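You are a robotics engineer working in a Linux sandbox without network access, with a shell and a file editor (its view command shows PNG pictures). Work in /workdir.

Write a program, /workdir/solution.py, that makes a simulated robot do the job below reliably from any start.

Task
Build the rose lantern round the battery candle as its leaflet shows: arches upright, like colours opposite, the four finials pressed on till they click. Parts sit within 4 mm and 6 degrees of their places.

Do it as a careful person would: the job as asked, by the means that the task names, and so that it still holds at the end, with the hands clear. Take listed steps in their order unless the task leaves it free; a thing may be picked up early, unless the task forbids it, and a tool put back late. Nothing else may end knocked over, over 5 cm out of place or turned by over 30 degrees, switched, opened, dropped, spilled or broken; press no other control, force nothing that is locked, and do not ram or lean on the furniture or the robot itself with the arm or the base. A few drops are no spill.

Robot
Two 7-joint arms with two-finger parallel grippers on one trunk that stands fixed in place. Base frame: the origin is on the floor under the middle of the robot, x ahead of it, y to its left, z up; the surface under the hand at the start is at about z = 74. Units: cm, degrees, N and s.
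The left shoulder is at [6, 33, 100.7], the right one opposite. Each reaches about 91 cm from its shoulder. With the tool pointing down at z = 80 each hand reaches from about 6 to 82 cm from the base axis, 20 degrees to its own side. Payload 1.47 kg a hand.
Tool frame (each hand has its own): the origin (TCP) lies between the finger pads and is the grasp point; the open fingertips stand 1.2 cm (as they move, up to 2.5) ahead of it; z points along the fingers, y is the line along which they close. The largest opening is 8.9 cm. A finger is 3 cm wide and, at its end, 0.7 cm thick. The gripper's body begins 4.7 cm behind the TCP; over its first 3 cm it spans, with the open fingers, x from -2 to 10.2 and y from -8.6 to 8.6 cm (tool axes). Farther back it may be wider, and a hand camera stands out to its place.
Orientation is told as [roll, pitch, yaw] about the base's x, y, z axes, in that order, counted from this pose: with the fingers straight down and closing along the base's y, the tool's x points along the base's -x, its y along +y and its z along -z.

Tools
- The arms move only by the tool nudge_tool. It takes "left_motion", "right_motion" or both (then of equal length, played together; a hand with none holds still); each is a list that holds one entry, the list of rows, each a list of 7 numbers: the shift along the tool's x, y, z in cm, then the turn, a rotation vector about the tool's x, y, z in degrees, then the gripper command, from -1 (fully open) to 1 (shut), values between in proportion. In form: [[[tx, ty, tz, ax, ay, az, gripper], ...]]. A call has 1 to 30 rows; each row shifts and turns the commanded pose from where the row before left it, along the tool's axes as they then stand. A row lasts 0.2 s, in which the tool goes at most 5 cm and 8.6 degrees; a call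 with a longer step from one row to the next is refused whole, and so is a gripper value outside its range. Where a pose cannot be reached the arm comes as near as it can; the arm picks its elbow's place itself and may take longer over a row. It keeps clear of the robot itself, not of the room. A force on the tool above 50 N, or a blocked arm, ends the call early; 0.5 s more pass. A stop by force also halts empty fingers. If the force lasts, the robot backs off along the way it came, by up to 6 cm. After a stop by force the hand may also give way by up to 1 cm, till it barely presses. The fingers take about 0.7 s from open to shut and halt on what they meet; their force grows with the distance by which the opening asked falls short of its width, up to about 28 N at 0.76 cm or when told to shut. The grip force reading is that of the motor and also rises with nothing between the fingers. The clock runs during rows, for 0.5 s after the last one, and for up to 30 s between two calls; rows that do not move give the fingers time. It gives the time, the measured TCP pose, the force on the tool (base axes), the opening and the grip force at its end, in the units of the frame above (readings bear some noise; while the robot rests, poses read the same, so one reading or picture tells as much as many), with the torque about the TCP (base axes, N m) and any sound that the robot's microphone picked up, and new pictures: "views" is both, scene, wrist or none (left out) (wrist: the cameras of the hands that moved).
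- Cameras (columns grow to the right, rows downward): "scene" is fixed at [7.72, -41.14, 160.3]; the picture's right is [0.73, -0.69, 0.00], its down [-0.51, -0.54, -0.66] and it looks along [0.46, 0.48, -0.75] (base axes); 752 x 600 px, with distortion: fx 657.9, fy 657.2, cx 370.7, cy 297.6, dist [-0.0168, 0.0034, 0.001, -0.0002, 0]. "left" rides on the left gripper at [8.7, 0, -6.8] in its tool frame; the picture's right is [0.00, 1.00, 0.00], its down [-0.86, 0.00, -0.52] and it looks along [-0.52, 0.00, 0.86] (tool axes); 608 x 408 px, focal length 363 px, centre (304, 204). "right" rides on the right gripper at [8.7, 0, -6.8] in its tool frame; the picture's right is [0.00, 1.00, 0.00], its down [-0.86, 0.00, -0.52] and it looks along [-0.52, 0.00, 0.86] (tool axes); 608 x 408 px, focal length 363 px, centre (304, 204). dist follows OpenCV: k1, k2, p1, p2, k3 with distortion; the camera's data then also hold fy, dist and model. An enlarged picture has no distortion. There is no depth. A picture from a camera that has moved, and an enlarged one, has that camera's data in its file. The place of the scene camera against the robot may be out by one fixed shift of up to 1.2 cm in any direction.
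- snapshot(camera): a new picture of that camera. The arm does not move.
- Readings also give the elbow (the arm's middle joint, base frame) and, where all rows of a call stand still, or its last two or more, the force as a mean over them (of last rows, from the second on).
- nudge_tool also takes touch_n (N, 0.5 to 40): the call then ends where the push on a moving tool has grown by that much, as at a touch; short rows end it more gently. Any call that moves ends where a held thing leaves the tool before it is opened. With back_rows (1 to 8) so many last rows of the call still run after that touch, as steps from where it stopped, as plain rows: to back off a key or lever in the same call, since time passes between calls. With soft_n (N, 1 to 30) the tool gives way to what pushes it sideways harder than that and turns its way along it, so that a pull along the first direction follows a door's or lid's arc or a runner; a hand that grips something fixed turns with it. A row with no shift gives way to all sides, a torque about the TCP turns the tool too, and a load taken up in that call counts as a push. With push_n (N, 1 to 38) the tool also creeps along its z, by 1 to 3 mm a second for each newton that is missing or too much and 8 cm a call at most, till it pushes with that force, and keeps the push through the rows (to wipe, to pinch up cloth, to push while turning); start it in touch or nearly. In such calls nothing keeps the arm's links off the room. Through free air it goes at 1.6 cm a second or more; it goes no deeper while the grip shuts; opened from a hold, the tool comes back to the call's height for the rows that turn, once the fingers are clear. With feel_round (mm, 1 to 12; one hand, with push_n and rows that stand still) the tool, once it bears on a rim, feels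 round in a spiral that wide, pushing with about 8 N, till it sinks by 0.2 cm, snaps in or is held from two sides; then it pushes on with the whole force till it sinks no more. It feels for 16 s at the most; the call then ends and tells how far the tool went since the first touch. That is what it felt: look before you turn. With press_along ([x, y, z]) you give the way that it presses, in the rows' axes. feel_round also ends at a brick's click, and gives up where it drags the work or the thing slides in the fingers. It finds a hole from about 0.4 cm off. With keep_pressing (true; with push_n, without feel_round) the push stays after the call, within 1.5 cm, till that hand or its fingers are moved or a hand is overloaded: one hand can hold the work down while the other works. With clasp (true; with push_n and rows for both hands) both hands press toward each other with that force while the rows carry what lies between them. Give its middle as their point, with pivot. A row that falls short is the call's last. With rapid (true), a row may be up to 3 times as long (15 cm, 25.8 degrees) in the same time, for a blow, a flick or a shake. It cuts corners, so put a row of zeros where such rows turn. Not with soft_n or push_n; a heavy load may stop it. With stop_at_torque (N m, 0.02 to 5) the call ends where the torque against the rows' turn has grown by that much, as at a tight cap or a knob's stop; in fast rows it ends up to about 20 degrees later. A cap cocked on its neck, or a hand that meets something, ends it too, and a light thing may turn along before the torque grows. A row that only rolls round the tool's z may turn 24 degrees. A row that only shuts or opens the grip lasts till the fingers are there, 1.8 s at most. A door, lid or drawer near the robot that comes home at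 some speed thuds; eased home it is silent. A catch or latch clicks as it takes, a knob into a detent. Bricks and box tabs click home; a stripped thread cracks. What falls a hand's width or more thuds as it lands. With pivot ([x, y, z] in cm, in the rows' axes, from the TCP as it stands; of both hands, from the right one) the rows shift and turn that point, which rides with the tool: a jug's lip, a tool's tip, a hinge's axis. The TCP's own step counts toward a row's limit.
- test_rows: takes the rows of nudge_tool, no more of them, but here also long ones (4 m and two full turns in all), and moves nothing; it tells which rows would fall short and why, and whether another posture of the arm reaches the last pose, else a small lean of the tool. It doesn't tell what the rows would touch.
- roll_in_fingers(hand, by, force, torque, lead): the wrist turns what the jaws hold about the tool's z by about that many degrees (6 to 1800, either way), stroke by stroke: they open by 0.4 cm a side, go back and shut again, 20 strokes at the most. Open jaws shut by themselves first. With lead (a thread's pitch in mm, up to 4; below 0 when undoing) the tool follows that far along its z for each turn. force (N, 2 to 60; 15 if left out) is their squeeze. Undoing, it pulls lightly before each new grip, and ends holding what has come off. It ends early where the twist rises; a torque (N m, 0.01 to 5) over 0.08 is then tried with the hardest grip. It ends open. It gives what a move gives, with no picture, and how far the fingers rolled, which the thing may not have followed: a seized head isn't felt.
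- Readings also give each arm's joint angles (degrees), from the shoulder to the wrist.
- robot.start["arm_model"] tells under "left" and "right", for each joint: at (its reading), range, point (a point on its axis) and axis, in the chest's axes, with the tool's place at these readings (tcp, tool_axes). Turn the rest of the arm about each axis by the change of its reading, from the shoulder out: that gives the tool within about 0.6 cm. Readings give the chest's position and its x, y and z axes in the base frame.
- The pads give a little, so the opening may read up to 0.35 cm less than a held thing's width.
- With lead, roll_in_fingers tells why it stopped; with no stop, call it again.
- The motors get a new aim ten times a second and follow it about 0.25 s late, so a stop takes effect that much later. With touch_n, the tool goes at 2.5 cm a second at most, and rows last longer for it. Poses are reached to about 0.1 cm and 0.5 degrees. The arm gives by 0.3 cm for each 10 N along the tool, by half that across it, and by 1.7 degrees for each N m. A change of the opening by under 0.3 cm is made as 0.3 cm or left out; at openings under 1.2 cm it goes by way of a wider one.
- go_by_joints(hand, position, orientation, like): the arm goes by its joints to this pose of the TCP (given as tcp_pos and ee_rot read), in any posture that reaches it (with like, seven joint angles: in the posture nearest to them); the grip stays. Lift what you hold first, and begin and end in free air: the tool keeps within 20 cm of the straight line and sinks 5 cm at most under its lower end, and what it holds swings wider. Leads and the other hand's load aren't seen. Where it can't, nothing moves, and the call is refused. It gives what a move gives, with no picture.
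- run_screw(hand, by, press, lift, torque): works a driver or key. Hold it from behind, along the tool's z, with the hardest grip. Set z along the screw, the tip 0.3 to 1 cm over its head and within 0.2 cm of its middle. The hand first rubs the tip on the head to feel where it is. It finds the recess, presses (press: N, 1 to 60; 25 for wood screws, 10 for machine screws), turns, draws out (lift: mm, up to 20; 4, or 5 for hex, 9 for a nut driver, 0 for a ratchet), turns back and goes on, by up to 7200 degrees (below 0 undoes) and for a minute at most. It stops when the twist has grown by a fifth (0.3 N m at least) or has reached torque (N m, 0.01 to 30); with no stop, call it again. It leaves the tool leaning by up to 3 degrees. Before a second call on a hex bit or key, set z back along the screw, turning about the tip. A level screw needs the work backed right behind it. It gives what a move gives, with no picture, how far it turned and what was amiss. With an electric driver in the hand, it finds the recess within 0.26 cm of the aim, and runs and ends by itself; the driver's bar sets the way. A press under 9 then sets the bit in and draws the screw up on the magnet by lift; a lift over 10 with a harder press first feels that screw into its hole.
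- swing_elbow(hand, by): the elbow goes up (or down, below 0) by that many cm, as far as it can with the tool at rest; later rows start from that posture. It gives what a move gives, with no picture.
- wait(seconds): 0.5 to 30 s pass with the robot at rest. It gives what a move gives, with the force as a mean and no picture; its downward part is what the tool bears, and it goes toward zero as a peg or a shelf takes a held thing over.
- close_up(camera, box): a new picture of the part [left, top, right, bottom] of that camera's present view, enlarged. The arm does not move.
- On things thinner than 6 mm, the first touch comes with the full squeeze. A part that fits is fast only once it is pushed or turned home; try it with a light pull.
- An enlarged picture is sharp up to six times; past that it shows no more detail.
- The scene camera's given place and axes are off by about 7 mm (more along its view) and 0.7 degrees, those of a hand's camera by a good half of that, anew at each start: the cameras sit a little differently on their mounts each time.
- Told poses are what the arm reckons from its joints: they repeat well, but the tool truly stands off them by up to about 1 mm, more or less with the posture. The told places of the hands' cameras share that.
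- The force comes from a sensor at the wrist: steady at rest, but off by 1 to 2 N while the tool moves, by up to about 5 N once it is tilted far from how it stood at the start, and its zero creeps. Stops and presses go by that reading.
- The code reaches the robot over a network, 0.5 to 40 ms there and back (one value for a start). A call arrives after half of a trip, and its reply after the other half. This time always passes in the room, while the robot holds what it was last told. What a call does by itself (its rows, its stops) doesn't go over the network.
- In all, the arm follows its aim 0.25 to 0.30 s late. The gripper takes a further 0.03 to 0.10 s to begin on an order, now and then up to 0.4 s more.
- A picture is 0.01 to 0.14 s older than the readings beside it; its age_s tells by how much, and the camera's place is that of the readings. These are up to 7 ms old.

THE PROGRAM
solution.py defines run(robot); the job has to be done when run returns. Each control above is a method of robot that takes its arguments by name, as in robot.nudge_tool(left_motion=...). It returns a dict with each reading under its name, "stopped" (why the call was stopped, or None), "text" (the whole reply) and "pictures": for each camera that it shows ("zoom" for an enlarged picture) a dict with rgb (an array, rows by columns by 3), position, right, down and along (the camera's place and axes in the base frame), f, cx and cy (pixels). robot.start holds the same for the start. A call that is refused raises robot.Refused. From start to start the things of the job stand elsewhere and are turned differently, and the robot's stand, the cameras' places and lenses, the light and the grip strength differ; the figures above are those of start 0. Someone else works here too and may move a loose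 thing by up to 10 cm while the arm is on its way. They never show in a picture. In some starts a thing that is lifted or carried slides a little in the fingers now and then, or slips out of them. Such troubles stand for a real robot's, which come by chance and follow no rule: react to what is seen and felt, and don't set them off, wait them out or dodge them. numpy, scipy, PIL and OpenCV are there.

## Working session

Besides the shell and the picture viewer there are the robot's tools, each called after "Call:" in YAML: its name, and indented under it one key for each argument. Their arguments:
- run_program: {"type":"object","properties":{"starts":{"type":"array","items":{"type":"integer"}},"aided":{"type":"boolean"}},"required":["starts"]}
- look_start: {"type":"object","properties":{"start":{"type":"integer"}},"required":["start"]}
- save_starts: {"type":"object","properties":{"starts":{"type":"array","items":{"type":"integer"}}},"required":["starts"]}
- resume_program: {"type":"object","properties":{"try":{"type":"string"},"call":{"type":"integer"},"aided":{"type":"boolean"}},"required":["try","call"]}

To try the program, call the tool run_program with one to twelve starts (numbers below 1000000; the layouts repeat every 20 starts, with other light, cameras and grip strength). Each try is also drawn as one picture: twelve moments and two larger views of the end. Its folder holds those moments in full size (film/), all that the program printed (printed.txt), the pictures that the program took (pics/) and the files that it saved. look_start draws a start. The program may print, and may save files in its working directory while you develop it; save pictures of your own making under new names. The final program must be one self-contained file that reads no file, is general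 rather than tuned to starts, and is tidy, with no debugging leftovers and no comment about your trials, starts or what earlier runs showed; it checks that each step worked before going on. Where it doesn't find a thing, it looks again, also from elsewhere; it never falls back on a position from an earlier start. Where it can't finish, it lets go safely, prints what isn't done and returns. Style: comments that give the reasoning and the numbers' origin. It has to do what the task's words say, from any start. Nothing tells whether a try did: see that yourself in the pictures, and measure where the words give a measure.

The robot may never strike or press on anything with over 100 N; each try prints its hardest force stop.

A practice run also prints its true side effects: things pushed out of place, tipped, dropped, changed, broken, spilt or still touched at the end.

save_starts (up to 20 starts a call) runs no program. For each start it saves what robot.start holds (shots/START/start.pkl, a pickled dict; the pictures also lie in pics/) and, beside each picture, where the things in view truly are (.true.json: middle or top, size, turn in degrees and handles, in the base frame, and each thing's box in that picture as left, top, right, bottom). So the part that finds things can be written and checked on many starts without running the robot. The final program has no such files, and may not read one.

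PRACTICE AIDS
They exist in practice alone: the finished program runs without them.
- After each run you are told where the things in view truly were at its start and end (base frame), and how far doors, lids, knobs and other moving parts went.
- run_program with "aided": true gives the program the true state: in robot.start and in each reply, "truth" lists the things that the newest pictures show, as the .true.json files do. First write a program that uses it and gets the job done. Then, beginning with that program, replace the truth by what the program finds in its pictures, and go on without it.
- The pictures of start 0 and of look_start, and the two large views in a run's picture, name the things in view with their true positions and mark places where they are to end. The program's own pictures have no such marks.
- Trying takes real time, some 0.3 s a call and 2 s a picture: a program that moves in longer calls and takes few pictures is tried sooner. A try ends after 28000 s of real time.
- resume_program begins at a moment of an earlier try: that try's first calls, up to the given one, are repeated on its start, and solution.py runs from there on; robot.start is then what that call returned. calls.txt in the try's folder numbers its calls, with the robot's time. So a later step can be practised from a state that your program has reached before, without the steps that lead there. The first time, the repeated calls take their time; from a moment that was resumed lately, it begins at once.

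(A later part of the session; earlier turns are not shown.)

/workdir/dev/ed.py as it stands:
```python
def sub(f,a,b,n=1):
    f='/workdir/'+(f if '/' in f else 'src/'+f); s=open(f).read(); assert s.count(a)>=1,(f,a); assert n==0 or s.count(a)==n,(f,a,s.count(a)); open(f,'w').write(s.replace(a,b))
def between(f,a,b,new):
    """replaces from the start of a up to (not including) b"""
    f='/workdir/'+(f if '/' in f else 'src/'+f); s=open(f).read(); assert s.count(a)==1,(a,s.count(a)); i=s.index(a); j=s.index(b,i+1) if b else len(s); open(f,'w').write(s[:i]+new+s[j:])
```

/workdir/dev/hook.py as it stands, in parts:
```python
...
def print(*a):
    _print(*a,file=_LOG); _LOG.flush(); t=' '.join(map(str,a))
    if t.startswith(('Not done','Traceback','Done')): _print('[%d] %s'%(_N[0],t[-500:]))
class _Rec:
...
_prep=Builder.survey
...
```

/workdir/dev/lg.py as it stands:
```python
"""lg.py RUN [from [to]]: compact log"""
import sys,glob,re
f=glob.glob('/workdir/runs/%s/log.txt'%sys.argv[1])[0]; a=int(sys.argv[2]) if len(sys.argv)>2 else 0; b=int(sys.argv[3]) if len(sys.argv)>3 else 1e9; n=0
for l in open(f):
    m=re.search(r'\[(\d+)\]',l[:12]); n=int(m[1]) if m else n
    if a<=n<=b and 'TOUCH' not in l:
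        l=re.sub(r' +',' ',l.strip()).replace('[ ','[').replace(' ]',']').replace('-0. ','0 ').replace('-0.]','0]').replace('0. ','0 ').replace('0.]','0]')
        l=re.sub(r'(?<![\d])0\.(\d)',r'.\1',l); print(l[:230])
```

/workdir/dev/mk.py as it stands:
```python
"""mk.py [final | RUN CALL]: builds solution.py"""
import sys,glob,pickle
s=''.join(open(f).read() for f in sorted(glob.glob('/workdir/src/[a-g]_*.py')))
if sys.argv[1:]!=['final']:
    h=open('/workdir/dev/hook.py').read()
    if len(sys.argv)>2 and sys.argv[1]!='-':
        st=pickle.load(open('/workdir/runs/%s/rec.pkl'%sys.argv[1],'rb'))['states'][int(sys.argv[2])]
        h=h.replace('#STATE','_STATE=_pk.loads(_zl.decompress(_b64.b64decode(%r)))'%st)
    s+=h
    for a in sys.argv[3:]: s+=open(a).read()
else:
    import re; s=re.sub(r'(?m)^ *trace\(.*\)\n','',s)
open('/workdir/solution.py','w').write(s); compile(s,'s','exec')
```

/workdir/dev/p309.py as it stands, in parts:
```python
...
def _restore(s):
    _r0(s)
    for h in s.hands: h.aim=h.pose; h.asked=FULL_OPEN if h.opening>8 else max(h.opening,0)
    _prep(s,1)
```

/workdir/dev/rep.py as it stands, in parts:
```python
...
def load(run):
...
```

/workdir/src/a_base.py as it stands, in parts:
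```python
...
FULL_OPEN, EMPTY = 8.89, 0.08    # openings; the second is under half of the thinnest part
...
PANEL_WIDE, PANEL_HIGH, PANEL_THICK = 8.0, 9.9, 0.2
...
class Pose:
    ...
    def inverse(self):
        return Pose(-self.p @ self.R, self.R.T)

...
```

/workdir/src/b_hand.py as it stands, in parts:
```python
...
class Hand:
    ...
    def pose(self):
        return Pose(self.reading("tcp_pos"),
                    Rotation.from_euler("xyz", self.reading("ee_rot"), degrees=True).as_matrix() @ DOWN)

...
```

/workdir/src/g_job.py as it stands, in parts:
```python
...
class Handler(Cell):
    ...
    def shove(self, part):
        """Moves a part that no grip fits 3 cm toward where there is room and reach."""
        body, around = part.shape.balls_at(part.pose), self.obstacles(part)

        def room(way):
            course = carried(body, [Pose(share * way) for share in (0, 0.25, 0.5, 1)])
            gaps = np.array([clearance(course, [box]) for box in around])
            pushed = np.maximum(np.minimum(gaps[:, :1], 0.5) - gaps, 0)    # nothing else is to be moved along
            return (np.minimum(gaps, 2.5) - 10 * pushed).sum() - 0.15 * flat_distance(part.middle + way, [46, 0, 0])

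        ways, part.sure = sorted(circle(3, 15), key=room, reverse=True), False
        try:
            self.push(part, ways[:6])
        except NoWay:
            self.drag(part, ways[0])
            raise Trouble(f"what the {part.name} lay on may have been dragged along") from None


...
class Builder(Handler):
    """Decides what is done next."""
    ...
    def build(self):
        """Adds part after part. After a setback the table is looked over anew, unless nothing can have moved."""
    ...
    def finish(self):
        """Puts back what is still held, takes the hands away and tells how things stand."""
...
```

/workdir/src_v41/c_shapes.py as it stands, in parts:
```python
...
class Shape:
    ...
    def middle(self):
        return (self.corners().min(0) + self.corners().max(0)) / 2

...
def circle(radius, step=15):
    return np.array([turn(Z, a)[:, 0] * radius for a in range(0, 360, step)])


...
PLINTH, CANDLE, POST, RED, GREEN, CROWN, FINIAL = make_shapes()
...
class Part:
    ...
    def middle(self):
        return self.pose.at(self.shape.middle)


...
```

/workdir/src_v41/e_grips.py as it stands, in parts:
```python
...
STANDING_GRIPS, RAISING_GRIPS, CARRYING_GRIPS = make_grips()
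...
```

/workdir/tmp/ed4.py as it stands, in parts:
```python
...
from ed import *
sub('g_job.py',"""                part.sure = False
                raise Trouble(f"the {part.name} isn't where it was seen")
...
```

```bash
cd /workdir; cat > dev/p309b.py <<'E'

def run(robot):
    np.set_printoptions(suppress=True,linewidth=200)
    b=Builder(_Rec(robot)); _restore(b)
    for h in b.hands: h.aim=h.pose; h.asked=FULL_OPEN if h.opening>8 else 0
    h=b.hands[1]; red=next(p for p in b.loose if p.shape is RED); b.loose.remove(red)
    b.loose=[p for p in b.loose if not (p.shape is GREEN and p.pose.p[0]<70)]
    h.load,h.held=red,STANDING_GRIPS[RED][4]; h.hold=h.held.pose.inverse()
    b.errand,b.origin=b.mount,red.pose
    Builder.survey=lambda s,r: _prep(s,r) if r else None
    try: b.build(); b.finish()
    except Exception: print(_tb.format_exc())
E
python dev/mk.py 045_start309 180 dev/p309b.py
```

```text
(no output)
```

Call:
resume_program:
  try: "042_start309"
  call: 255

```text
start 309: the program ran to its end; ended at 1845 s after 607 calls; force stops 0; side effects: none; picture: runs/047_start309/film.png
truly, at the start (base frame, cm): lantern plinth middle [70.1, -14.0, 75.2], turned 78.0 degrees; grooved post middle [60.0, 2.0, 81.3], turned -90.0 degrees; red window panel middle [60.2, 12.0, 79.5], turned -90.0 degrees; grooved post middle [65.0, 2.0, 81.3], turned -90.0 degrees; green window panel middle [65.2, 12.0, 79.5], turned -90.0 degrees; grooved post middle [70.0, 2.0, 81.3], turned -90.0 degrees; red window panel middle [70.2, 12.0, 79.5], turned -90.0 degrees; grooved post middle [75.0, 2.0, 81.3], turned -90.0 degrees; green window panel middle [75.2, 12.0, 79.5], turned -90.0 degrees; lantern crown middle [72.0, -31.8, 75.6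], turned -90.0 degrees; battery candle middle [78.3, -44.6, 76.3], turned -146.0 degrees; finial middle [63.4, -26.1, 75.2], turned -125.0 degrees; finial middle [73.0, -42.8, 75.2], turned 15.0 degrees; finial middle [65.6, -45.0, 75.2], turned 46.0 degrees; finial middle [64.5, -41.6, 75.2], turned 26.0 degrees; panel rack middle [67.5, 8.0, 75.0], turned -90.0 degrees
truly, at the end (base frame, cm): lantern plinth middle [70.1, -13.9, 75.2], turned 79.0 degrees; grooved post middle [73.6, -19.2, 81.5], turned -102.0 degrees; red window panel middle [65.7, -13.0, 81.3], turned -101.0 degrees; grooved post middle [64.8, -17.4, 81.5], turned -101.0 degrees; green window panel middle [71.0, -9.5, 81.3], turned -12.0 degrees; grooved post middle [75.4, -10.4, 81.5], turned -102.0 degrees; red window panel middle [74.5, -14.8, 81.3], turned -101.0 degrees; grooved post middle [66.6, -8.6, 81.5], turned -101.0 degrees; green window panel middle [69.2, -18.4, 81.3], turned -11.0 degrees; lantern crown middle [70.1, -13.9, 86.8], turned -101.0 degrees; battery candle middle [70.1, -13.9, 77.8], turned -128.0 degrees; finial middle [66.6, -8.6, 88.5], turned 34.0 degrees; finial middle [75.4, -10.4, 88.5], turned -87.0 degrees; finial middle [73.6, -19.2, 88.5], turned -87.0 degrees; finial middle [64.8, -17.4, 88.5], turned -50.0 degrees
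[787] Done: the lantern is built.
```

```bash
cd /workdir; python dev/lg.py 047_start309 0 500 | grep -v "\] fit" | cut -c1-200 | head -90;  grep -c "'snap'" runs/047_*/log.txt
```

```text
== [180] t=522.0 add red panel
[181] go_by_joints stopped (right hand): the held thing left the tool; the commanded pose is now the measured one
[181] trouble in travel: the left hand was stopped (stopped (right hand): the held thing left the tool; the commanded pose is now the measured one)
Looking again: the left hand was stopped (stopped (right hand): the held thing left the tool; the commanded pose is now the measured one).
[194] found plinth(70.1,-14.0,75.2|78) green(75.2,12.1,79.6|-269) crown(71.9,-31.8,75.6|0) finial?(64.3,-41.7,75.7|0) finial?(65.5,-45.1,75.7|0) finial?(72.9,-43.0,75.7|0) finial?(63.3,-26.2,75.7|0)
== [194] t=545.0 add red panel
[216] at [-.02 -.09 12.23] rot [.2 0 -.1] F [-.6 -1.6 2.2] w .35
[223] trouble in mount: the lantern isn't where it was seen
Looking again: the lantern isn't where it was seen.
[237] found plinth(70.1,-13.9,75.2|78) green(75.2,12.1,79.6|-269) crown(71.9,-31.8,75.6|0) finial?(64.3,-41.7,75.7|0) finial?(65.5,-45.1,75.7|0) finial?(72.9,-43.0,75.7|0) finial?(63.3,-26.2,75.7|0)
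== [237] t=614.7 add red panel
[241] at [-.04 -.03 3.07] rot [0 0 -.2] F [-.7 .2 1.1] w .35
== [243] t=643.1 add red panel
[250] stray red panel red?(42.0,-30.7,74.4|L90 h-66) 92+75 92+75 0+0 85+59
[250] examined red(42.0,-30.7,74.4|L90 h-66)
pick right red(42.0,-30.7,74.4|L90 h-66) tool yaw -246 tilt -35 R3
[253] trouble in pick: the red panel isn't where it was seen
Looking again: the red panel isn't where it was seen.
[273] stray red panel red?(42.0,-30.9,74.2|L90 h-66) 90+62 89+62 59+45 82+49
[273] stray green panel green?(48.5,-28.6,74.0|L89 h-68) 85+33 28+-5 31+-27 71+18
[273] found plinth(70.0,-13.9,75.2|78) green(75.2,12.1,79.6|-269) crown(71.9,-31.8,75.6|0) finial?(64.4,-41.5,75.7|0) finial?(65.3,-45.0,75.7|0) finial?(72.8,-42.9,75.7|0) finial?(63.0,-26.1,75.7|0) r
== [273] t=695.3 add red panel
[279] stray red panel red?(42.0,-30.7,74.3|L89 h-66) 87+56 37+-24 34+0 77+40
[279] examined red(42.0,-30.7,74.3|L89 h-66)
[279] PUSH red?(42.0,-30.7,74.3|L89 h-66) [-2.9 -.8 0]
[279] trouble in push: the red panel is too flat to push
[279] DRAG red?(42.0,-30.7,74.3|L89 h-66) [-2.9 -.8 0]
poised right [43.3 -29.6 77.2] yaw -165 tilt 0 [-2.9 -.8 0]
[285] trouble in fetch: what the red panel lay on may have been dragged along
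Looking again: what the red panel lay on may have been dragged along.
[306] stray red panel red?(39.1,-31.5,74.1|L90 h-67) 90+60 58+38 18+1 81+48
[306] stray green panel green?(45.6,-29.3,74.0|L89 h-69) 85+16 23+-2 36+8 72+-1
[306] found plinth(70.0,-13.9,75.2|78) green(75.2,12.1,79.6|-269) crown(71.9,-31.8,75.6|0) finial?(64.4,-41.5,75.7|0) finial?(65.5,-44.9,75.7|0) finial?(72.9,-42.8,75.7|0) finial?(63.1,-26.2,75.7|0) r
== [306] t=798.2 add red panel
[312] stray red panel red?(39.1,-31.4,74.3|L89 h-67) 89+56 30+-3 42+-3 80+39
[312] examined red(39.1,-31.4,74.3|L89 h-67)
pick right red(39.1,-31.4,74.3|L89 h-67) tool yaw -67 tilt 59 R0
[317] at [.1 -.3 .23] rot [-.1 -.3 -.1] F [-.4 -.6 1.] w 8.89
[318] nudge_tool stopped in row 1 (right hand): the held thing left the tool; the commanded pose is now the measured one {'heard': 'thud'}
[318] at [.64 -.47 1.02] rot [.5 -.2 .2] F [-.5 -.2 .9] w .0
[320] trouble in pick: the right hand doesn't reach so far
Looking again: the right hand doesn't reach so far.
[340] stray red panel red?(34.4,-31.7,74.1|L89 h-72) 91+58 33+9 17+-16 84+44
[340] stray green panel green?(41.3,-29.6,74.0|L89 h-64) 89+36 25+15 25+16 78+21
[340] found plinth(70.0,-14.0,75.2|78) green(75.2,12.1,79.6|-269) crown(71.9,-31.8,75.6|0) finial?(64.5,-41.5,75.7|0) finial?(65.4,-44.9,75.7|0) finial?(72.8,-42.8,75.7|0) finial?(63.2,-26.1,75.7|0) r
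== [340] t=893.8 add red panel
[348] stray red panel red?(34.6,-31.6,74.3|L90 h-72) 95+61 46+-10 28+-13 83+44
[348] examined red(34.6,-31.6,74.3|L90 h-72)
[348] PUSH red?(34.6,-31.6,74.3|L90 h-72) [-2.9 -.8 0]
[348] trouble in push: the red panel is too flat to push
[348] DRAG red?(34.6,-31.6,74.3|L90 h-72) [-2.9 -.8 0]
poised left [35.9 -30 77.5] yaw -255 tilt 14 [-2.9 -.8 0]
[354] trouble in fetch: what the red panel lay on may have been dragged along
Looking again: what the red panel lay on may have been dragged along.
[376] stray red panel red?(31.8,-32.4,74.2|L91 h-70) 92+46 48+22 13+4 83+33
[376] stray green panel green?(38.7,-30.1,74.1|L90 h-62) 93+48 27+-21 13+-30 78+34
[376] found plinth(70.0,-13.9,75.2|78) green(75.2,12.2,79.6|-269) crown(71.9,-31.8,75.5|0) finial?(64.4,-41.5,75.7|0) finial?(65.4,-45.0,75.7|0) finial?(72.9,-42.8,75.7|0) finial?(63.1,-26.1,75.7|0) r
== [376] t=998.4 add red panel
[384] stray red panel red?(31.9,-32.3,74.3|L90 h-70) 96+62 45+-9 44+-9 82+45
[384] examined red(31.9,-32.3,74.3|L90 h-70)
[384] PUSH red?(31.9,-32.3,74.3|L90 h-70) [-2.9 -.8 0]
[384] trouble in push: the red panel is too flat to push
[384] DRAG red?(31.9,-32.3,74.3|L90 h-70) [-2.9 -.8 0]
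poised left [33.8 -29.3 77.6] yaw -255 tilt 14 [-2.9 -.8 0]
[390] trouble in fetch: what the red panel lay on may have been dragged along
Looking again: what the red panel lay on may have been dragged along.
[412] stray red panel None 11+0 53+15 15+9 10+-1
[412] stray green panel green?(35.9,-30.8,74.1|L90 h-63) 79+40 68+39 59+38 70+30
[412] found plinth(70.0,-13.9,75.2|78) green(75.2,12.1,79.6|-269) crown(71.9,-31.8,75.6|0) finial?(65.4,-45.0,75.7|0) finial?(64.4,-41.5,75.7|0) finial?(72.9,-42.8,75.7|0) finial?(63.1,-26.2,75.7|0) g
== [412] t=1105.3 add red panel
[422] stray red panel red?(29.1,-33.1,74.2|L86 h-70) 92+32 24+-6 20+-5 81+13
[422] examined red(29.1,-33.1,74.2|L86 h-70)
pick right red(29.1,-33.1,74.2|L86 h-70) tool yaw -250 tilt -31 R3
[426] at [.07 .04 -.01] rot [0 .3 .4] F [-.2 0 .4] w 8.89
[427] at [-.01 .09 -.01] rot [.1 -.2 .4] F [-.1 -.1 .4] w 8.03
[432] posture right [73. -14. 99.] [5. 22. 16. 102. -84. 29. 97.] plan [32. 22. -16. 103. -73. 20 94.]
[442] at [.05 -.08 -.51] rot [.1 0 -.1] F [-.2 0 .3] w 8.03
mounted red panel [-.06 .02 .04] lean .1
== [445] t=1202.0 add green panel
[453] stray green panel green?(36.0,-30.8,74.2|L90 h-63) 97+80 0+0 0+0 85+66
[453] examined green(36.0,-30.8,74.2|L90 h-63)
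pick right green(36.0,-30.8,74.2|L90 h-63) tool yaw -243 tilt -35 R3
[460] at [.06 -.09 .09] rot [.1 0 -.1] F [-.4 .3 .7] w 8.89
[461] at [.23 -.19 .38] rot [-.3 -.2 -.1] F [.2 -1.4 8.1] w 8.03
[476] at [.01 .06 -.74] rot [-.1 -.1 .1] F [-.5 .1 .1] w 8.03
mounted green panel [-.04 .03 .01] lean .1
== [479] t=1276.1 add green panel
pick left green(75.2,12.1,79.6|-269) tool yaw -269 tilt 39 S7
[486] at [0 .02 -.04] rot [.2 0 .1] F [-.5 .3 -.4] w 1.83
[487] at [0 .02 -.06] rot [.2 0 .1] F [-.5 .2 -.4] w .2
4
```

```bash
cd /workdir; python - <<'E'
import sys; sys.path.insert(0,'dev')
from ed import sub
sub('g_job.py','''        ways, part.sure = sorted(circle(3, 15), key=room, reverse=True), False
''','''        # The table's near edge is up to 30 cm from the robot; nothing is moved to within a panel's width of that.
        ways = [way for way in circle(3, 15) if way[0] > -0.1 or part.middle[0] + way[0] > 30 + PANEL_WIDE]
        ways, part.sure = sorted(ways, key=room, reverse=True), False
''')
E
python - <<'E'
# where the table's near edge lies in each layout, from the survey pictures
import glob,json,cv2,numpy as np
for d in sorted(glob.glob('/workdir/runs/042_*')+glob.glob('/workdir/runs/041_start21*')):
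    xs=[]
    fs=sorted((f for f in glob.glob(d+'/pics/*.png') if '/000_' not in f and 'zoom' not in f),key=lambda f:int(f.split('/')[-1].split('_')[0]))[:6]
    for f in fs:
        try: j=json.load(open(f[:-4]+'.json'))
        except Exception: continue
        im=cv2.imread(f)[...,::-1].astype(float); h,w=im.shape[:2]
        v,u=np.mgrid[:h,:w]; D=np.array(j['along'])+((u-j['cx'])/j['f'])[...,None]*j['right']+((v-j['cy'])/j['f'])[...,None]*j['down']
        P=j['position']+D*((74-j['position'][2])/D[...,2])[...,None]
        teal=(im[...,1]>1.04*im[...,0])&(im[...,2]>1.02*im[...,0])&(im.mean(-1)>90)&(np.abs(P[...,1])<30)
        teal=cv2.erode(teal.astype(np.uint8),np.ones((5,5)))>0
        if teal.any(): xs.append(np.percentile(P[...,0][teal],0.1))
    print(d[-8:],np.round(min(xs),1) if xs else None,end='; ')
E
```

```text
start212 24.3; start213 22.3; start214 24.1; start215 24.2; start216 22.3; start217 26.5; start218 22.1; start219 22.2; start300 21.9; start301 22.0; start302 22.2; start303 24.3; start304 24.5; start305 22.1; start306 22.4; start307 22.0; start308 24.0; start309 29.6; start310 29.2; start311 24.4; 
```

```bash
cd /workdir; python dev/mk.py final; cp solution.py final_v48.py; rm -rf src_v48; cp -r src src_v48; awk 'length>120' solution.py | head; python -m pyflakes solution.py 2>&1 | head -5; diff final_v42.py solution.py
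```

```text
python3.13: No module named pyflakes
21c21
< FULL_OPEN = 8.89
---
> FULL_OPEN, EMPTY = 8.89, 0.08    # openings; the second is under half of the thinnest part
45,48d44
< class Dropped(Trouble):
<     """The part has left the fingers."""
< 
< 
300,302c296,302
<         if self.load and (self.opening < 0.4 * self.held.width or "left the" in (stopped or "")):
<             part, self.load = self.load, None
<             raise Dropped(f"the {part.name} slipped out of the fingers")
---
>         if self.load and (self.opening < EMPTY or "left the" in (stopped or "")):
>             # The fingers get their 0.7 s to shut. Unless they meet, the hand must not be parked and opened as empty.
>             name = self.load.name
>             self.cell.note(self.robot.nudge_tool(**self.rows([self.aim] * 4)))
>             if self.opening < EMPTY:
>                 self.load = None
>             raise Trouble(f"the {name} {'shifted in' if self.load else 'slipped out of'} the fingers")
1707c1707,1708
<         if max(grip.width - 0.4, 0.08) < hand.opening < grip.width + 0.3:    # the pads give by up to 0.35
---
>         # The pads give by up to 0.35; a panel and a half is already a sign of two.
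>         if max(grip.width - 0.4, EMPTY) < hand.opening < min(grip.width + 0.3, 1.5 * grip.width):
1933c1934,1936
<         ways, part.sure = sorted(circle(3, 15), key=room, reverse=True), False
---
>         # The table's near edge is up to 30 cm from the robot; nothing is moved to within a panel's width of that.
>         ways = [way for way in circle(3, 15) if way[0] > -0.1 or part.middle[0] + way[0] > 30 + PANEL_WIDE]
>         ways, part.sure = sorted(ways, key=room, reverse=True), False
1957a1961,1964
>         tools = [[tool_for(pose, grip) for pose in poses] for grip in grips]
>         # A neighbour that the closing pads would meet gets pinched along with the part.
>         others = [box for other in self.loose if other is not part for box in other.boxes()]
>         pinching = [clearance(carried(hand_balls(grip.width), at), others) < 0.05 for grip, at in zip(grips, tools)]
1959,1960c1966,1967
<             costs = np.array([effort(hand, [tool_for(pose, grip) for pose in poses], grip.balls, 3.5, boxes)
<                               + grip.cost for grip in grips])
---
>             costs = np.where(pinching, np.inf, [effort(hand, at, grip.balls, 3.5, boxes) + grip.cost
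>                                                 for grip, at in zip(grips, tools)])
```

Call:
run_program:
  starts: [312,313,314,315,316,317,318,319,320,321,322,329]

```text
start 312: the program ran to its end; ended at 964 s after 521 calls; force stops 0; side effects: none; picture: runs/048_start312/film.png
truly, at the start (base frame, cm): lantern plinth middle [62.1, 1.6, 75.2], turned 102.0 degrees; grooved post middle [55.0, 17.0, 81.3], turned -90.0 degrees; red window panel middle [55.2, 27.0, 79.5], turned -90.0 degrees; grooved post middle [60.0, 17.0, 81.3], turned -90.0 degrees; green window panel middle [60.2, 27.0, 79.5], turned -90.0 degrees; grooved post middle [65.0, 17.0, 81.3], turned -90.0 degrees; red window panel middle [65.2, 27.0, 79.5], turned -90.0 degrees; grooved post middle [70.0, 17.0, 81.3], turned -90.0 degrees; green window panel middle [70.2, 27.0, 79.5], turned -90.0 degrees; lantern crown middle [67.0, -16.8, 75.6], turned -90.0 degrees; battery candle middle [71.3, -28.7, 76.3], turned 59.0 degrees; finial middle [52.7, -10.8, 75.2], turned -64.0 degrees; finial middle [60.3, -25.5, 75.2], turned 166.0 degrees; finial middle [56.5, -16.1, 75.2], turned -23.0 degrees; finial middle [83.1, -22.1, 74.8], turned 78.0 degrees; lantern parts tray middle [63.0, -20.3, 74.6], turned -90.0 degrees
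truly, at the end (base frame, cm): lantern plinth middle [62.2, 1.6, 75.2], turned 102.0 degrees; grooved post middle [58.8, -3.7, 81.5], turned -168.0 degrees; red window panel middle [66.7, 2.5, 81.3], turned -78.0 degrees; grooved post middle [67.6, -1.8, 81.5], turned -78.0 degrees; green window panel middle [63.2, -2.8, 81.3], turned 12.0 degrees; grooved post middle [65.6, 7.0, 81.5], turned -78.0 degrees; red window panel middle [57.8, 0.7, 81.3], turned -78.0 degrees; grooved post middle [56.8, 5.0, 81.5], turned -77.0 degrees; green window panel middle [61.3, 6.0, 81.3], turned 12.0 degrees; lantern crown middle [62.2, 1.6, 86.8], turned -78.0 degrees; battery candle middle [62.3, 1.7, 77.8], turned 12.0 degrees; finial middle [58.8, -3.7, 88.5], turned 27.0 degrees; finial middle [56.8, 5.0, 88.5], turned 59.0 degrees; finial middle [65.6, 7.0, 88.5], turned 6.0 degrees; finial middle [67.6, -1.8, 88.5], turned 58.0 degrees; folded cream t-shirt middle [60.5, -45.4, 77.1], turned -89.0 degrees
Done: the lantern is built.

start 313: the program ran to its end; ended at 1050 s after 558 calls; force stops 0; side effects: none; picture: runs/048_start313/film.png
truly, at the start (base frame, cm): lantern plinth middle [55.0, -2.0, 75.2], turned -175.0 degrees; grooved post middle [50.0, 12.0, 81.3], turned -90.0 degrees; red window panel middle [50.2, 22.0, 79.5], turned -90.0 degrees; grooved post middle [55.0, 12.0, 81.3], turned -90.0 degrees; green window panel middle [55.2, 22.0, 79.5], turned -90.0 degrees; grooved post middle [60.0, 12.0, 81.3], turned -90.0 degrees; red window panel middle [60.2, 22.0, 79.5], turned -90.0 degrees; grooved post middle [65.0, 12.0, 81.3], turned -90.0 degrees; green window panel middle [65.2, 22.0, 79.5], turned -90.0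 degrees; lantern crown middle [62.0, -21.8, 75.6], turned -90.0 degrees; battery candle middle [65.7, -34.2, 76.3], turned -167.0 degrees; finial middle [52.9, -16.4, 75.2], turned 68.0 degrees; finial middle [57.5, -29.9, 75.2], turned 62.0 degrees; finial middle [49.3, -34.0, 75.2], turned 98.0 degrees; finial middle [47.4, -30.0, 75.2], turned -49.0 degrees; lantern parts tray middle [58.0, -25.3, 74.6], turned -90.0 degrees
truly, at the end (base frame, cm): lantern plinth middle [55.0, -2.0, 75.2], turned -175.0 degrees; grooved post middle [59.9, -6.1, 81.5], turned -174.0 degrees; red window panel middle [55.4, -6.6, 81.3], turned 5.0 degrees; grooved post middle [50.9, -6.9, 81.5], turned -175.0 degrees; green window panel middle [59.5, -1.7, 81.3], turned -85.0 degrees; grooved post middle [59.0, 2.9, 81.5], turned -85.0 degrees; red window panel middle [54.6, 2.5, 81.3], turned 5.0 degrees; grooved post middle [50.1, 2.0, 81.5], turned -85.0 degrees; green window panel middle [50.5, -2.5, 81.3], turned -85.0 degrees; lantern crown middle [55.0, -2.1, 86.8], turned -84.0 degrees; battery candle middle [55.0, -2.0, 77.8], turned -43.0 degrees; finial middle [50.9, -6.9, 88.5], turned 20.0 degrees; finial middle [59.8, -6.1, 88.5], turned 51.0 degrees; finial middle [50.1, 2.0, 88.5], turned 111.0 degrees; finial middle [59.0, 2.9, 88.5], turned 49.0 degrees; folded cream t-shirt middle [55.5, -50.4, 77.1], turned -89.0 degrees
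Done: the lantern is built.

start 314: the program ran to its end; ended at 1029 s after 569 calls; force stops 0; side effects: none; picture: runs/048_start314/film.png
truly, at the start (base frame, cm): lantern plinth middle [64.8, 2.0, 75.2], turned -52.0 degrees; grooved post middle [55.0, 17.0, 81.3], turned -90.0 degrees; red window panel middle [55.2, 27.0, 79.5], turned -90.0 degrees; grooved post middle [60.0, 17.0, 81.3], turned -90.0 degrees; green window panel middle [60.2, 27.0, 79.5], turned -90.0 degrees; grooved post middle [65.0, 17.0, 81.3], turned -90.0 degrees; red window panel middle [65.2, 27.0, 79.5], turned -90.0 degrees; grooved post middle [70.0, 17.0, 81.3], turned -90.0 degrees; green window panel middle [70.2, 27.0, 79.5], turned -90.0 degrees; lantern crown middle [67.0, -16.8, 75.6], turned -90.0 degrees; battery candle middle [56.1, -29.2, 76.3], turned -14.0 degrees; finial middle [46.7, -6.0, 74.8], turned -151.0 degrees; finial middle [56.0, -20.9, 75.2], turned 171.0 degrees; finial middle [72.5, -29.3, 75.2], turned 141.0 degrees; finial middle [72.8, -25.8, 75.2], turned 85.0 degrees; panel rack middle [62.5, 23.0, 75.0], turned -90.0 degrees
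truly, at the end (base frame, cm): lantern plinth middle [64.8, 2.0, 75.2], turned -52.0 degrees; grooved post middle [65.6, 8.4, 81.5], turned -142.0 degrees; red window panel middle [62.1, 5.7, 81.3], turned 38.0 degrees; grooved post middle [64.0, -4.3, 81.5], turned -142.0 degrees; green window panel middle [61.3, -0.8, 81.3], turned -52.0 degrees; grooved post middle [58.5, 2.8, 81.5], turned -142.0 degrees; red window panel middle [67.7, -1.5, 81.3], turned 38.0 degrees; grooved post middle [71.1, 1.3, 81.5], turned -142.0 degrees; green window panel middle [68.4, 4.8, 81.3], turned -52.0 degrees; lantern crown middle [64.9, 2.1, 86.8], turned -52.0 degrees; battery candle middle [64.8, 2.1, 77.8], turned -42.0 degrees; finial middle [58.5, 2.8, 88.5], turned -20.0 degrees; finial middle [64.0, -4.3, 88.5], turned 53.0 degrees; finial middle [65.6, 8.4, 88.5], turned 142.0 degrees; finial middle [71.1, 1.3, 88.5], turned 115.0 degrees; folded cream t-shirt middle [60.5, -45.4, 77.1], turned -89.0 degrees
Looking again: the candle isn't where it was seen.
Done: the lantern is built.

start 315: the program ran to its end; ended at 931 s after 500 calls; force stops 0; side effects: none; picture: runs/048_start315/film.png
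truly, at the start (base frame, cm): lantern plinth middle [62.4, -1.2, 75.2], turned -90.0 degrees; grooved post middle [55.0, 12.0, 81.3], turned -90.0 degrees; red window panel middle [55.2, 22.0, 79.5], turned -90.0 degrees; grooved post middle [60.0, 12.0, 81.3], turned -90.0 degrees; green window panel middle [60.2, 22.0, 79.5], turned -90.0 degrees; grooved post middle [65.0, 12.0, 81.3], turned -90.0 degrees; red window panel middle [65.2, 22.0, 79.5], turned -90.0 degrees; grooved post middle [70.0, 12.0, 81.3], turned -90.0 degrees; green window panel middle [70.2, 22.0, 79.5], turned -90.0 degrees; lantern crown middle [67.0, -21.8, 75.6], turned -90.0 degrees; battery candle middle [67.0, -32.5, 76.3], turned -90.0 degrees; finial middle [46.5, -11.5, 74.8], turned 102.0 degrees; finial middle [55.5, -22.8, 75.6], turned -90.0 degrees; finial middle [56.4, -30.8, 75.2], turned -172.0 degrees; finial middle [59.3, -34.5, 75.2], turned 13.0 degrees; panel rack middle [62.5, 18.0, 75.0], turned -90.0 degrees
truly, at the end (base frame, cm): lantern plinth middle [62.3, -1.2, 75.2], turned -90.0 degrees; grooved post middle [66.8, -5.7, 81.5], turned -90.0 degrees; red window panel middle [62.4, -5.7, 81.3], turned -1.0 degrees; grooved post middle [57.8, -5.7, 81.5], turned 180.0 degrees; green window panel middle [57.9, -1.1, 81.3], turned -90.0 degrees; grooved post middle [66.8, 3.3, 81.5], turned -91.0 degrees; red window panel middle [62.4, 3.3, 81.3], turned 0.0 degrees; grooved post middle [57.8, 3.3, 81.5], turned -91.0 degrees; green window panel middle [66.8, -1.2, 81.3], turned -90.0 degrees; lantern crown middle [62.4, -1.1, 86.8], turned -90.0 degrees; battery candle middle [62.4, -1.2, 77.8], turned -120.0 degrees; finial middle [66.8, -5.7, 88.5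], turned 28.0 degrees; finial middle [57.8, -5.6, 88.5], turned -60.0 degrees; finial middle [57.8, 3.3, 88.5], turned -46.0 degrees; finial middle [66.8, 3.3, 88.5], turned 103.0 degrees; folded cream t-shirt middle [60.5, -50.4, 77.1], turned -89.0 degrees
Done: the lantern is built.

start 316: the program ran to its end; ended at 1028 s after 550 calls; force stops 0; side effects: none; picture: runs/048_start316/film.png
truly, at the start (base frame, cm): lantern plinth middle [63.9, -11.9, 75.2], turned -173.0 degrees; grooved post middle [50.0, 2.0, 81.3], turned -90.0 degrees; red window panel middle [50.2, 12.0, 79.5], turned -90.0 degrees; grooved post middle [55.0, 2.0, 81.3], turned -90.0 degrees; green window panel middle [55.2, 12.0, 79.5], turned -90.0 degrees; grooved post middle [60.0, 2.0, 81.3], turned -90.0 degrees; red window panel middle [60.2, 12.0, 79.5], turned -90.0 degrees; grooved post middle [65.0, 2.0, 81.3], turned -90.0 degrees; green window panel middle [65.2, 12.0, 79.5], turned -90.0 degrees; lantern crown middle [62.0, -31.8, 75.6], turned -90.0 degrees; battery candle middle [49.3, -33.5, 76.3], turned -47.0 degrees; finial middle [40.6, -22.6, 74.8], turned 133.0 degrees; finial middle [51.1, -40.5, 75.2], turned 33.0 degrees; finial middle [54.2, -44.7, 75.2], turned 4.0 degrees; finial middle [55.0, -41.2, 75.2], turned 67.0 degrees; folded cream t-shirt middle [55.5, -60.4, 77.1], turned -89.0 degrees
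truly, at the end (base frame, cm): lantern plinth middle [64.0, -11.9, 75.2], turned -173.0 degrees; grooved post middle [69.0, -15.8, 81.5], turned -173.0 degrees; red window panel middle [63.5, -7.5, 81.3], turned -173.0 degrees; grooved post middle [60.0, -16.9, 81.5], turned -83.0 degrees; green window panel middle [68.5, -11.4, 81.3], turned -83.0 degrees; grooved post middle [58.9, -8.0, 81.5], turned -83.0 degrees; red window panel middle [64.6, -16.4, 81.3], turned -172.0 degrees; grooved post middle [67.9, -6.9, 81.5], turned -83.0 degrees; green window panel middle [59.5, -12.5, 81.3], turned -83.0 degrees; lantern crown middle [63.9, -11.9, 86.8], turned -83.0 degrees; finial middle [60.0, -16.9, 88.5], turned 34.0 degrees; finial middle [69.0, -15.8, 88.5], turned 25.0 degrees; finial middle [58.9, -8.0, 88.5], turned 52.0 degrees; finial middle [67.9, -6.9, 88.5], turned 55.0 degrees; folded cream t-shirt middle [55.5, -60.4, 77.1], turned -89.0 degrees
Done: the lantern is built.

start 317: the program ran to its end; ended at 1108 s after 593 calls; force stops 0; side effects: none; picture: runs/048_start317/film.png
truly, at the start (base frame, cm): lantern plinth middle [61.4, 2.2, 75.2], turned -77.0 degrees; grooved post middle [55.0, 17.0, 81.3], turned -90.0 degrees; red window panel middle [55.2, 27.0, 79.5], turned -90.0 degrees; grooved post middle [60.0, 17.0, 81.3], turned -90.0 degrees; green window panel middle [60.2, 27.0, 79.5], turned -90.0 degrees; grooved post middle [65.0, 17.0, 81.3], turned -90.0 degrees; red window panel middle [65.2, 27.0, 79.5], turned -90.0 degrees; grooved post middle [70.0, 17.0, 81.3], turned -90.0 degrees; green window panel middle [70.2, 27.0, 79.5], turned -90.0 degrees; lantern crown middle [67.0, -16.8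, 75.6], turned -90.0 degrees; battery candle middle [56.8, -27.0, 76.3], turned -95.0 degrees; finial middle [42.5, -14.4, 74.8], turned -149.0 degrees; finial middle [52.8, -21.9, 75.2], turned 48.0 degrees; finial middle [74.0, -28.9, 75.2], turned 46.0 degrees; finial middle [55.0, -17.5, 75.2], turned 63.0 degrees; lantern parts tray middle [63.0, -20.3, 74.6], turned -90.0 degrees
truly, at the end (base frame, cm): lantern plinth middle [61.4, 2.3, 75.2], turned -77.0 degrees; grooved post middle [56.0, 5.6, 81.5], turned -77.0 degrees; red window panel middle [62.5, -2.1, 81.3], turned 13.0 degrees; grooved post middle [58.1, -3.1, 81.5], turned -168.0 degrees; green window panel middle [65.8, 3.2, 81.3], turned -77.0 degrees; grooved post middle [64.8, 7.7, 81.5], turned -77.0 degrees; red window panel middle [60.4, 6.6, 81.3], turned 13.0 degrees; grooved post middle [66.8, -1.1, 81.5], turned -76.0 degrees; green window panel middle [57.0, 1.2, 81.3], turned -77.0 degrees; lantern crown middle [61.4, 2.3, 86.8], turned -77.0 degrees; battery candle middle [61.5, 2.4, 77.8], turned -52.0 degrees; finial middle [56.0, 5.6, 88.5], turned -1.0 degrees; finial middle [64.8, 7.7, 88.5], turned -65.0 degrees; finial middle [66.8, -1.1, 88.5], turned -91.0 degrees; finial middle [58.1, -3.1, 88.5], turned -64.0 degrees; folded cream t-shirt middle [60.5, -45.4, 77.1], turned -89.0 degrees
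Looking again: the finial isn't where it was seen.
Done: the lantern is built.

start 318: the program ran to its end; ended at 971 s after 539 calls; force stops 0; side effects: none; picture: runs/048_start318/film.png
truly, at the start (base frame, cm): lantern plinth middle [60.2, 7.4, 75.2], turned -19.0 degrees; grooved post middle [50.0, 22.0, 81.3], turned -90.0 degrees; red window panel middle [50.2, 32.0, 79.5], turned -90.0 degrees; grooved post middle [55.0, 22.0, 81.3], turned -90.0 degrees; green window panel middle [55.2, 32.0, 79.5], turned -90.0 degrees; grooved post middle [60.0, 22.0, 81.3], turned -90.0 degrees; red window panel middle [60.2, 32.0, 79.5], turned -90.0 degrees; grooved post middle [65.0, 22.0, 81.3], turned -90.0 degrees; green window panel middle [65.2, 32.0, 79.5], turned -90.0 degrees; lantern crown middle [62.0, -11.8, 75.6], turned -90.0 degrees; battery candle middle [48.2, -23.2, 76.3], turned -115.0 degrees; finial middle [41.6, -14.6, 74.8], turned 74.0 degrees; finial middle [53.6, -16.1, 75.2], turned 163.0 degrees; finial middle [56.5, -25.1, 75.2], turned -100.0 degrees; finial middle [67.5, -24.7, 75.2], turned 149.0 degrees; lantern parts tray middle [58.0, -15.3, 74.6], turned -90.0 degrees
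truly, at the end (base frame, cm): lantern plinth middle [60.3, 7.6, 75.2], turned -18.0 degrees; grooved post middle [63.2, 2.0, 81.5], turned -108.0 degrees; red window panel middle [64.6, 6.3, 81.3], turned -108.0 degrees; grooved post middle [54.6, 4.8, 81.5], turned -108.0 degrees; green window panel middle [61.7, 12.0, 81.3], turned -18.0 degrees; grooved post middle [57.4, 13.3, 81.5], turned -108.0 degrees; red window panel middle [56.0, 9.1, 81.3], turned -108.0 degrees; grooved post middle [66.0, 10.5, 81.5], turned -108.0 degrees; green window panel middle [59.0, 3.4, 81.3], turned -18.0 degrees; lantern crown middle [60.3, 7.7, 86.8], turned -108.0 degrees; battery candle middle [60.4, 7.7, 77.8], turned -74.0 degrees; finial middle [57.4, 13.3, 88.5], turned 118.0 degrees; finial middle [66.0, 10.5, 88.5], turned 118.0 degrees; finial middle [63.2, 2.0, 88.5], turned 118.0 degrees; finial middle [54.6, 4.8, 88.5], turned 117.0 degrees; folded cream t-shirt middle [55.5, -40.4, 77.1], turned -89.0 degrees
Done: the lantern is built.

start 319: the program ran to its end; ended at 997 s after 553 calls; force stops 0; side effects: none; picture: runs/048_start319/film.png
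truly, at the start (base frame, cm): lantern plinth middle [63.8, 7.6, 75.2], turned 172.0 degrees; grooved post middle [50.0, 22.0, 81.3], turned -90.0 degrees; red window panel middle [50.2, 32.0, 79.5], turned -90.0 degrees; grooved post middle [55.0, 22.0, 81.3], turned -90.0 degrees; green window panel middle [55.2, 32.0, 79.5], turned -90.0 degrees; grooved post middle [60.0, 22.0, 81.3], turned -90.0 degrees; red window panel middle [60.2, 32.0, 79.5], turned -90.0 degrees; grooved post middle [65.0, 22.0, 81.3], turned -90.0 degrees; green window panel middle [65.2, 32.0, 79.5], turned -90.0 degrees; lantern crown middle [62.0, -11.8, 75.6], turned -90.0 degrees; battery candle middle [63.0, -24.5, 76.3], turned 144.0 degrees; finial middle [36.0, -14.8, 74.8], turned -13.0 degrees; finial middle [77.7, -27.8, 74.8], turned -116.0 degrees; finial middle [47.4, -20.1, 75.2], turned -117.0 degrees; finial middle [53.2, -13.0, 75.2], turned -88.0 degrees; lantern parts tray middle [58.0, -15.3, 74.6], turned -90.0 degrees
truly, at the end (base frame, cm): lantern plinth middle [63.8, 7.6, 75.2], turned 172.0 degrees; grooved post middle [67.6, 2.5, 81.5], turned -99.0 degrees; red window panel middle [68.3, 6.9, 81.3], turned -98.0 degrees; grooved post middle [58.7, 3.8, 81.5], turned -98.0 degrees; green window panel middle [64.5, 12.0, 81.3], turned -9.0 degrees; grooved post middle [60.0, 12.7, 81.5], turned -98.0 degrees; red window panel middle [59.3, 8.3, 81.3], turned -98.0 degrees; grooved post middle [68.9, 11.4, 81.5], turned -99.0 degrees; green window panel middle [63.2, 3.1, 81.3], turned -9.0 degrees; lantern crown middle [63.8, 7.6, 86.8], turned -99.0 degrees; battery candle middle [63.8, 7.7, 77.8], turned 105.0 degrees; finial middle [60.0, 12.7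, 88.5], turned 67.0 degrees; finial middle [58.7, 3.8, 88.5], turned 68.0 degrees; finial middle [67.6, 2.5, 88.5], turned -83.0 degrees; finial middle [68.9, 11.4, 88.5], turned 36.0 degrees; folded cream t-shirt middle [55.5, -40.4, 77.1], turned -89.0 degrees
Done: the lantern is built.

start 320: the program ran to its end; ended at 950 s after 512 calls; force stops 0; side effects: none; picture: runs/048_start320/film.png
truly, at the start (base frame, cm): lantern plinth middle [50.5, -1.0, 75.2], turned -173.0 degrees; grooved post middle [50.0, 12.0, 81.3], turned -90.0 degrees; red window panel middle [50.2, 22.0, 79.5], turned -90.0 degrees; grooved post middle [55.0, 12.0, 81.3], turned -90.0 degrees; green window panel middle [55.2, 22.0, 79.5], turned -90.0 degrees; grooved post middle [60.0, 12.0, 81.3], turned -90.0 degrees; red window panel middle [60.2, 22.0, 79.5], turned -90.0 degrees; grooved post middle [65.0, 12.0, 81.3], turned -90.0 degrees; green window panel middle [65.2, 22.0, 79.5], turned -90.0 degrees; lantern crown middle [62.0, -21.8, 75.6], turned -90.0 degrees; battery candle middle [60.2, -33.3, 76.3], turned -43.0 degrees; finial middle [41.1, -23.7, 74.8], turned 119.0 degrees; finial middle [52.5, -22.8, 75.2], turned 160.0 degrees; finial middle [53.7, -31.9, 75.2], turned 35.0 degrees; finial middle [48.9, -30.6, 75.2], turned 65.0 degrees; lantern parts tray middle [58.0, -25.3, 74.6], turned -90.0 degrees
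truly, at the end (base frame, cm): lantern plinth middle [50.6, -1.0, 75.2], turned -173.0 degrees; grooved post middle [55.6, -5.0, 81.5], turned -84.0 degrees; red window panel middle [55.1, -0.5, 81.3], turned -83.0 degrees; grooved post middle [54.5, 4.0, 81.5], turned -84.0 degrees; green window panel middle [51.2, -5.5, 81.3], turned 7.0 degrees; grooved post middle [45.6, 2.9, 81.5], turned -82.0 degrees; red window panel middle [46.1, -1.6, 81.3], turned -83.0 degrees; grooved post middle [46.6, -6.1, 81.5], turned -173.0 degrees; green window panel middle [50.1, 3.4, 81.3], turned 7.0 degrees; lantern crown middle [50.6, -1.1, 86.8], turned -83.0 degrees; battery candle middle [50.6, -1.0, 77.8], turned 84.0 degrees; finial middle [54.5, 4.0, 88.5], turned 94.0 degrees; finial middle [45.6, 2.8, 88.5], turned 84.0 degrees; finial middle [55.6, -5.0, 88.5], turned 21.0 degrees; finial middle [46.6, -6.1, 88.5], turned 53.0 degrees; folded cream t-shirt middle [55.5, -50.4, 77.1], turned -89.0 degrees
Done: the lantern is built.

start 321: the program ran to its end; ended at 1085 s after 596 calls; force stops 0; side effects: none; picture: runs/048_start321/film.png
truly, at the start (base frame, cm): lantern plinth middle [56.1, -1.5, 75.2], turned 174.0 degrees; grooved post middle [50.0, 12.0, 81.3], turned -90.0 degrees; red window panel middle [50.2, 22.0, 79.5], turned -90.0 degrees; grooved post middle [55.0, 12.0, 81.3], turned -90.0 degrees; green window panel middle [55.2, 22.0, 79.5], turned -90.0 degrees; grooved post middle [60.0, 12.0, 81.3], turned -90.0 degrees; red window panel middle [60.2, 22.0, 79.5], turned -90.0 degrees; grooved post middle [65.0, 12.0, 81.3], turned -90.0 degrees; green window panel middle [65.2, 22.0, 79.5], turned -90.0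 degrees; lantern crown middle [62.0, -21.8, 75.6], turned -90.0 degrees; battery candle middle [48.3, -34.0, 76.3], turned 150.0 degrees; finial middle [37.8, -17.3, 74.8], turned 144.0 degrees; finial middle [53.3, -22.8, 75.2], turned 69.0 degrees; finial middle [54.4, -31.0, 75.2], turned -90.0 degrees; finial middle [68.5, -34.0, 75.2], turned 157.0 degrees; panel rack middle [57.5, 18.0, 75.0], turned -90.0 degrees
truly, at the end (base frame, cm): lantern plinth middle [56.2, -1.4, 75.2], turned 174.0 degrees; grooved post middle [60.2, -6.4, 81.5], turned -96.0 degrees; red window panel middle [60.6, -1.8, 81.3], turned -96.0 degrees; grooved post middle [51.2, -5.4, 81.5], turned 174.0 degrees; green window panel middle [56.7, 3.0, 81.3], turned -6.0 degrees; grooved post middle [61.1, 2.6, 81.5], turned -96.0 degrees; red window panel middle [51.7, -1.0, 81.3], turned -96.0 degrees; grooved post middle [52.1, 3.5, 81.5], turned -96.0 degrees; green window panel middle [55.7, -6.0, 81.3], turned -6.0 degrees; lantern crown middle [56.1, -1.4, 86.8], turned -95.0 degrees; battery candle middle [56.2, -1.3, 77.8], turned 176.0 degrees; finial middle [51.2, -5.4, 88.5], turned -65.0 degrees; finial middle [61.1, 2.6, 88.5], turned 37.0 degrees; finial middle [52.1, 3.5, 88.5], turned 71.0 degrees; finial middle [60.2, -6.4, 88.5], turned -84.0 degrees; folded cream t-shirt middle [55.5, -50.4, 77.1], turned -89.0 degrees
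Looking again: the finial isn't where it was seen.
Done: the lantern is built.

start 322: the program ran to its end; ended at 1405 s after 702 calls; force stops 0; side effects: none; picture: runs/048_start322/film.png
truly, at the start (base frame, cm): lantern plinth middle [51.2, -7.8, 75.2], turned -28.0 degrees; grooved post middle [50.0, 7.0, 81.3], turned -90.0 degrees; grooved post middle [55.0, 7.0, 81.3], turned -90.0 degrees; green window panel middle [55.2, 17.0, 79.5], turned -90.0 degrees; grooved post middle [60.0, 7.0, 81.3], turned -90.0 degrees; red window panel middle [60.2, 17.0, 79.5], turned -90.0 degrees; grooved post middle [65.0, 7.0, 81.3], turned -90.0 degrees; green window panel middle [65.2, 17.0, 79.5], turned -90.0 degrees; lantern crown middle [62.0, -26.8, 75.6], turned -90.0 degrees; battery candle middle [59.3, -38.7, 76.3], turned -112.0 degrees; finial middle [48.0, -21.9, 75.2], turned 21.0 degrees; finial middle [54.7, -40.2, 75.2], turned 65.0 degrees; finial middle [66.7, -39.2, 75.2], turned 104.0 degrees; finial middle [47.5, -32.1, 75.2], turned 6.0 degrees; lantern parts tray middle [58.0, -30.3, 74.6], turned -90.0 degrees
truly, at the end (base frame, cm): lantern plinth middle [51.1, -7.7, 75.2], turned -28.0 degrees; grooved post middle [53.0, -13.8, 81.5], turned -118.0 degrees; red window panel middle [55.1, -9.8, 81.3], turned -118.0 degrees; grooved post middle [45.0, -9.6, 81.5], turned -28.0 degrees; green window panel middle [53.2, -3.8, 81.3], turned -28.0 degrees; grooved post middle [49.2, -1.6, 81.5], turned -118.0 degrees; red window panel middle [47.2, -5.6, 81.3], turned -118.0 degrees; grooved post middle [57.2, -5.9, 81.5], turned -118.0 degrees; green window panel middle [49.0, -11.7, 81.3], turned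 -28.0 degrees; lantern crown middle [51.1, -7.7, 86.8], turned 152.0 degrees; battery candle middle [51.1, -7.7, 77.8], turned -81.0 degrees; finial middle [57.2, -5.9, 88.5], turned 17.0 degrees; finial middle [45.0, -9.6, 88.5], turned -102.0 degrees; finial middle [53.0, -13.8, 88.5], turned 18.0 degrees; finial middle [49.2, -1.6, 88.5], turned 80.0 degrees; folded cream t-shirt middle [55.5, -55.4, 77.1], turned -89.0 degrees
Looking again: the post slipped out of the fingers.
Looking again: the crown slipped out of the fingers.
Looking again: the plinth isn't to be seen.
Looking again: the crown isn't where it was seen.
Done: the lantern is built.

start 329: the program ran to its end; ended at 4 s after 4 calls; force stops 0; side effects: none; picture: runs/048_start329/film.png
truly, at the start (base frame, cm): lantern plinth middle [70.1, -14.0, 75.2], turned 78.0 degrees; grooved post middle [60.0, 2.0, 81.3], turned -90.0 degrees; red window panel middle [60.2, 12.0, 79.5], turned -90.0 degrees; grooved post middle [65.0, 2.0, 81.3], turned -90.0 degrees; green window panel middle [65.2, 12.0, 79.5], turned -90.0 degrees; grooved post middle [70.0, 2.0, 81.3], turned -90.0 degrees; red window panel middle [70.2, 12.0, 79.5], turned -90.0 degrees; grooved post middle [75.0, 2.0, 81.3], turned -90.0 degrees; green window panel middle [75.2, 12.0, 79.5], turned -90.0 degrees; lantern crown middle [72.0, -31.8, 75.6], turned -90.0 degrees; battery candle middle [78.3, -44.6, 76.3], turned -146.0 degrees; finial middle [63.4, -26.1, 75.2], turned -125.0 degrees; finial middle [73.0, -42.8, 75.2], turned 15.0 degrees; finial middle [65.6, -45.0, 75.2], turned 46.0 degrees; finial middle [64.5, -41.6, 75.2], turned 26.0 degrees; lantern parts tray middle [68.0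, -35.3, 74.6], turned -90.0 degrees
truly, at the end (base frame, cm): lantern plinth middle [70.1, -14.0, 75.2], turned 78.0 degrees; grooved post middle [60.0, 2.0, 81.3], turned -90.0 degrees; red window panel middle [60.2, 12.0, 79.5], turned -90.0 degrees; grooved post middle [65.0, 2.0, 81.3], turned -90.0 degrees; green window panel middle [65.2, 12.0, 79.5], turned -90.0 degrees; grooved post middle [70.0, 2.0, 81.3], turned -90.0 degrees; red window panel middle [70.2, 12.0, 79.5], turned -90.0 degrees; grooved post middle [75.0, 2.0, 81.3], turned -90.0 degrees; green window panel middle [75.2, 12.0, 79.5], turned -90.0 degrees; lantern crown middle [72.0, -31.8, 75.6], turned -90.0 degrees; battery candle middle [78.3, -44.6, 76.3], turned -146.0 degrees; finial middle [63.4, -26.1, 75.2], turned -125.0 degrees; finial middle [73.0, -42.8, 75.2], turned 15.0 degrees; finial middle [65.6, -45.0, 75.2], turned 46.0 degrees; finial middle [64.5, -41.6, 75.2], turned 26.0 degrees; panel rack middle [67.5, 8.0, 75.0], turned -90.0 degrees
Looking again: the right hand has no free way.
Looking again: the right hand has no free way.
Looking again: the right hand has no free way.
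Looking again: the right hand has no free way.
Looking again: the right hand has no free way.
Looking again: the right hand has no free way.
Looking again: the right hand has no free way.
Looking again: the right hand has no free way.
Looking again: the right hand has no free way.
Looking again: the right hand has no free way.
Looking again: the right hand has no free way.
Looking again: the right hand has no free way.
Not done: candle, post, post, post, post, red panel, red panel, green panel, green panel, crown, finial, finial, finial, finial.
```

```bash
cd /workdir; cat runs/048_start329/calls.txt; grep -n "UNSEEN" src/*.py; sed -n '/^UNSEEN/,+3p' src/d_vision.py; ls shots | head -50
```

```text
1 0.8 s nudge_tool
2 1.8 s nudge_tool
3 2.7 s nudge_tool
4 4.4 s nudge_tool
src/d_vision.py:234:UNSEEN = [(Pose([60, 0, TABLE]), np.array([42, 120, 17.0])),    # what may stand on the table,
src/d_vision.py:374:    return boxes + shirts + (boards or UNSEEN[1:]), floors
src/f_cell.py:32:        self.scenery, self.floors, self.rails, self.bare = UNSEEN, [], [], None
src/f_cell.py:282:        tall = [(pose, half) for pose, half in self.scenery if half[2] > 3 and self.scenery is not UNSEEN]
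UNSEEN = [(Pose([60, 0, TABLE]), np.array([42, 120, 17.0])),    # what may stand on the table,
          (Pose([95, 0, TABLE]), np.array([15, 120, 28.0]))]    # and along its back
GROUND = np.stack(np.meshgrid(np.arange(20, 96, CELL), np.arange(-62, 52, CELL), [0.0], indexing="ij"), -1)[:, :, 0]

0
1
10
11
12
13
14
15
16
17
18
19
2
3
4
5
6
7
8
9
```

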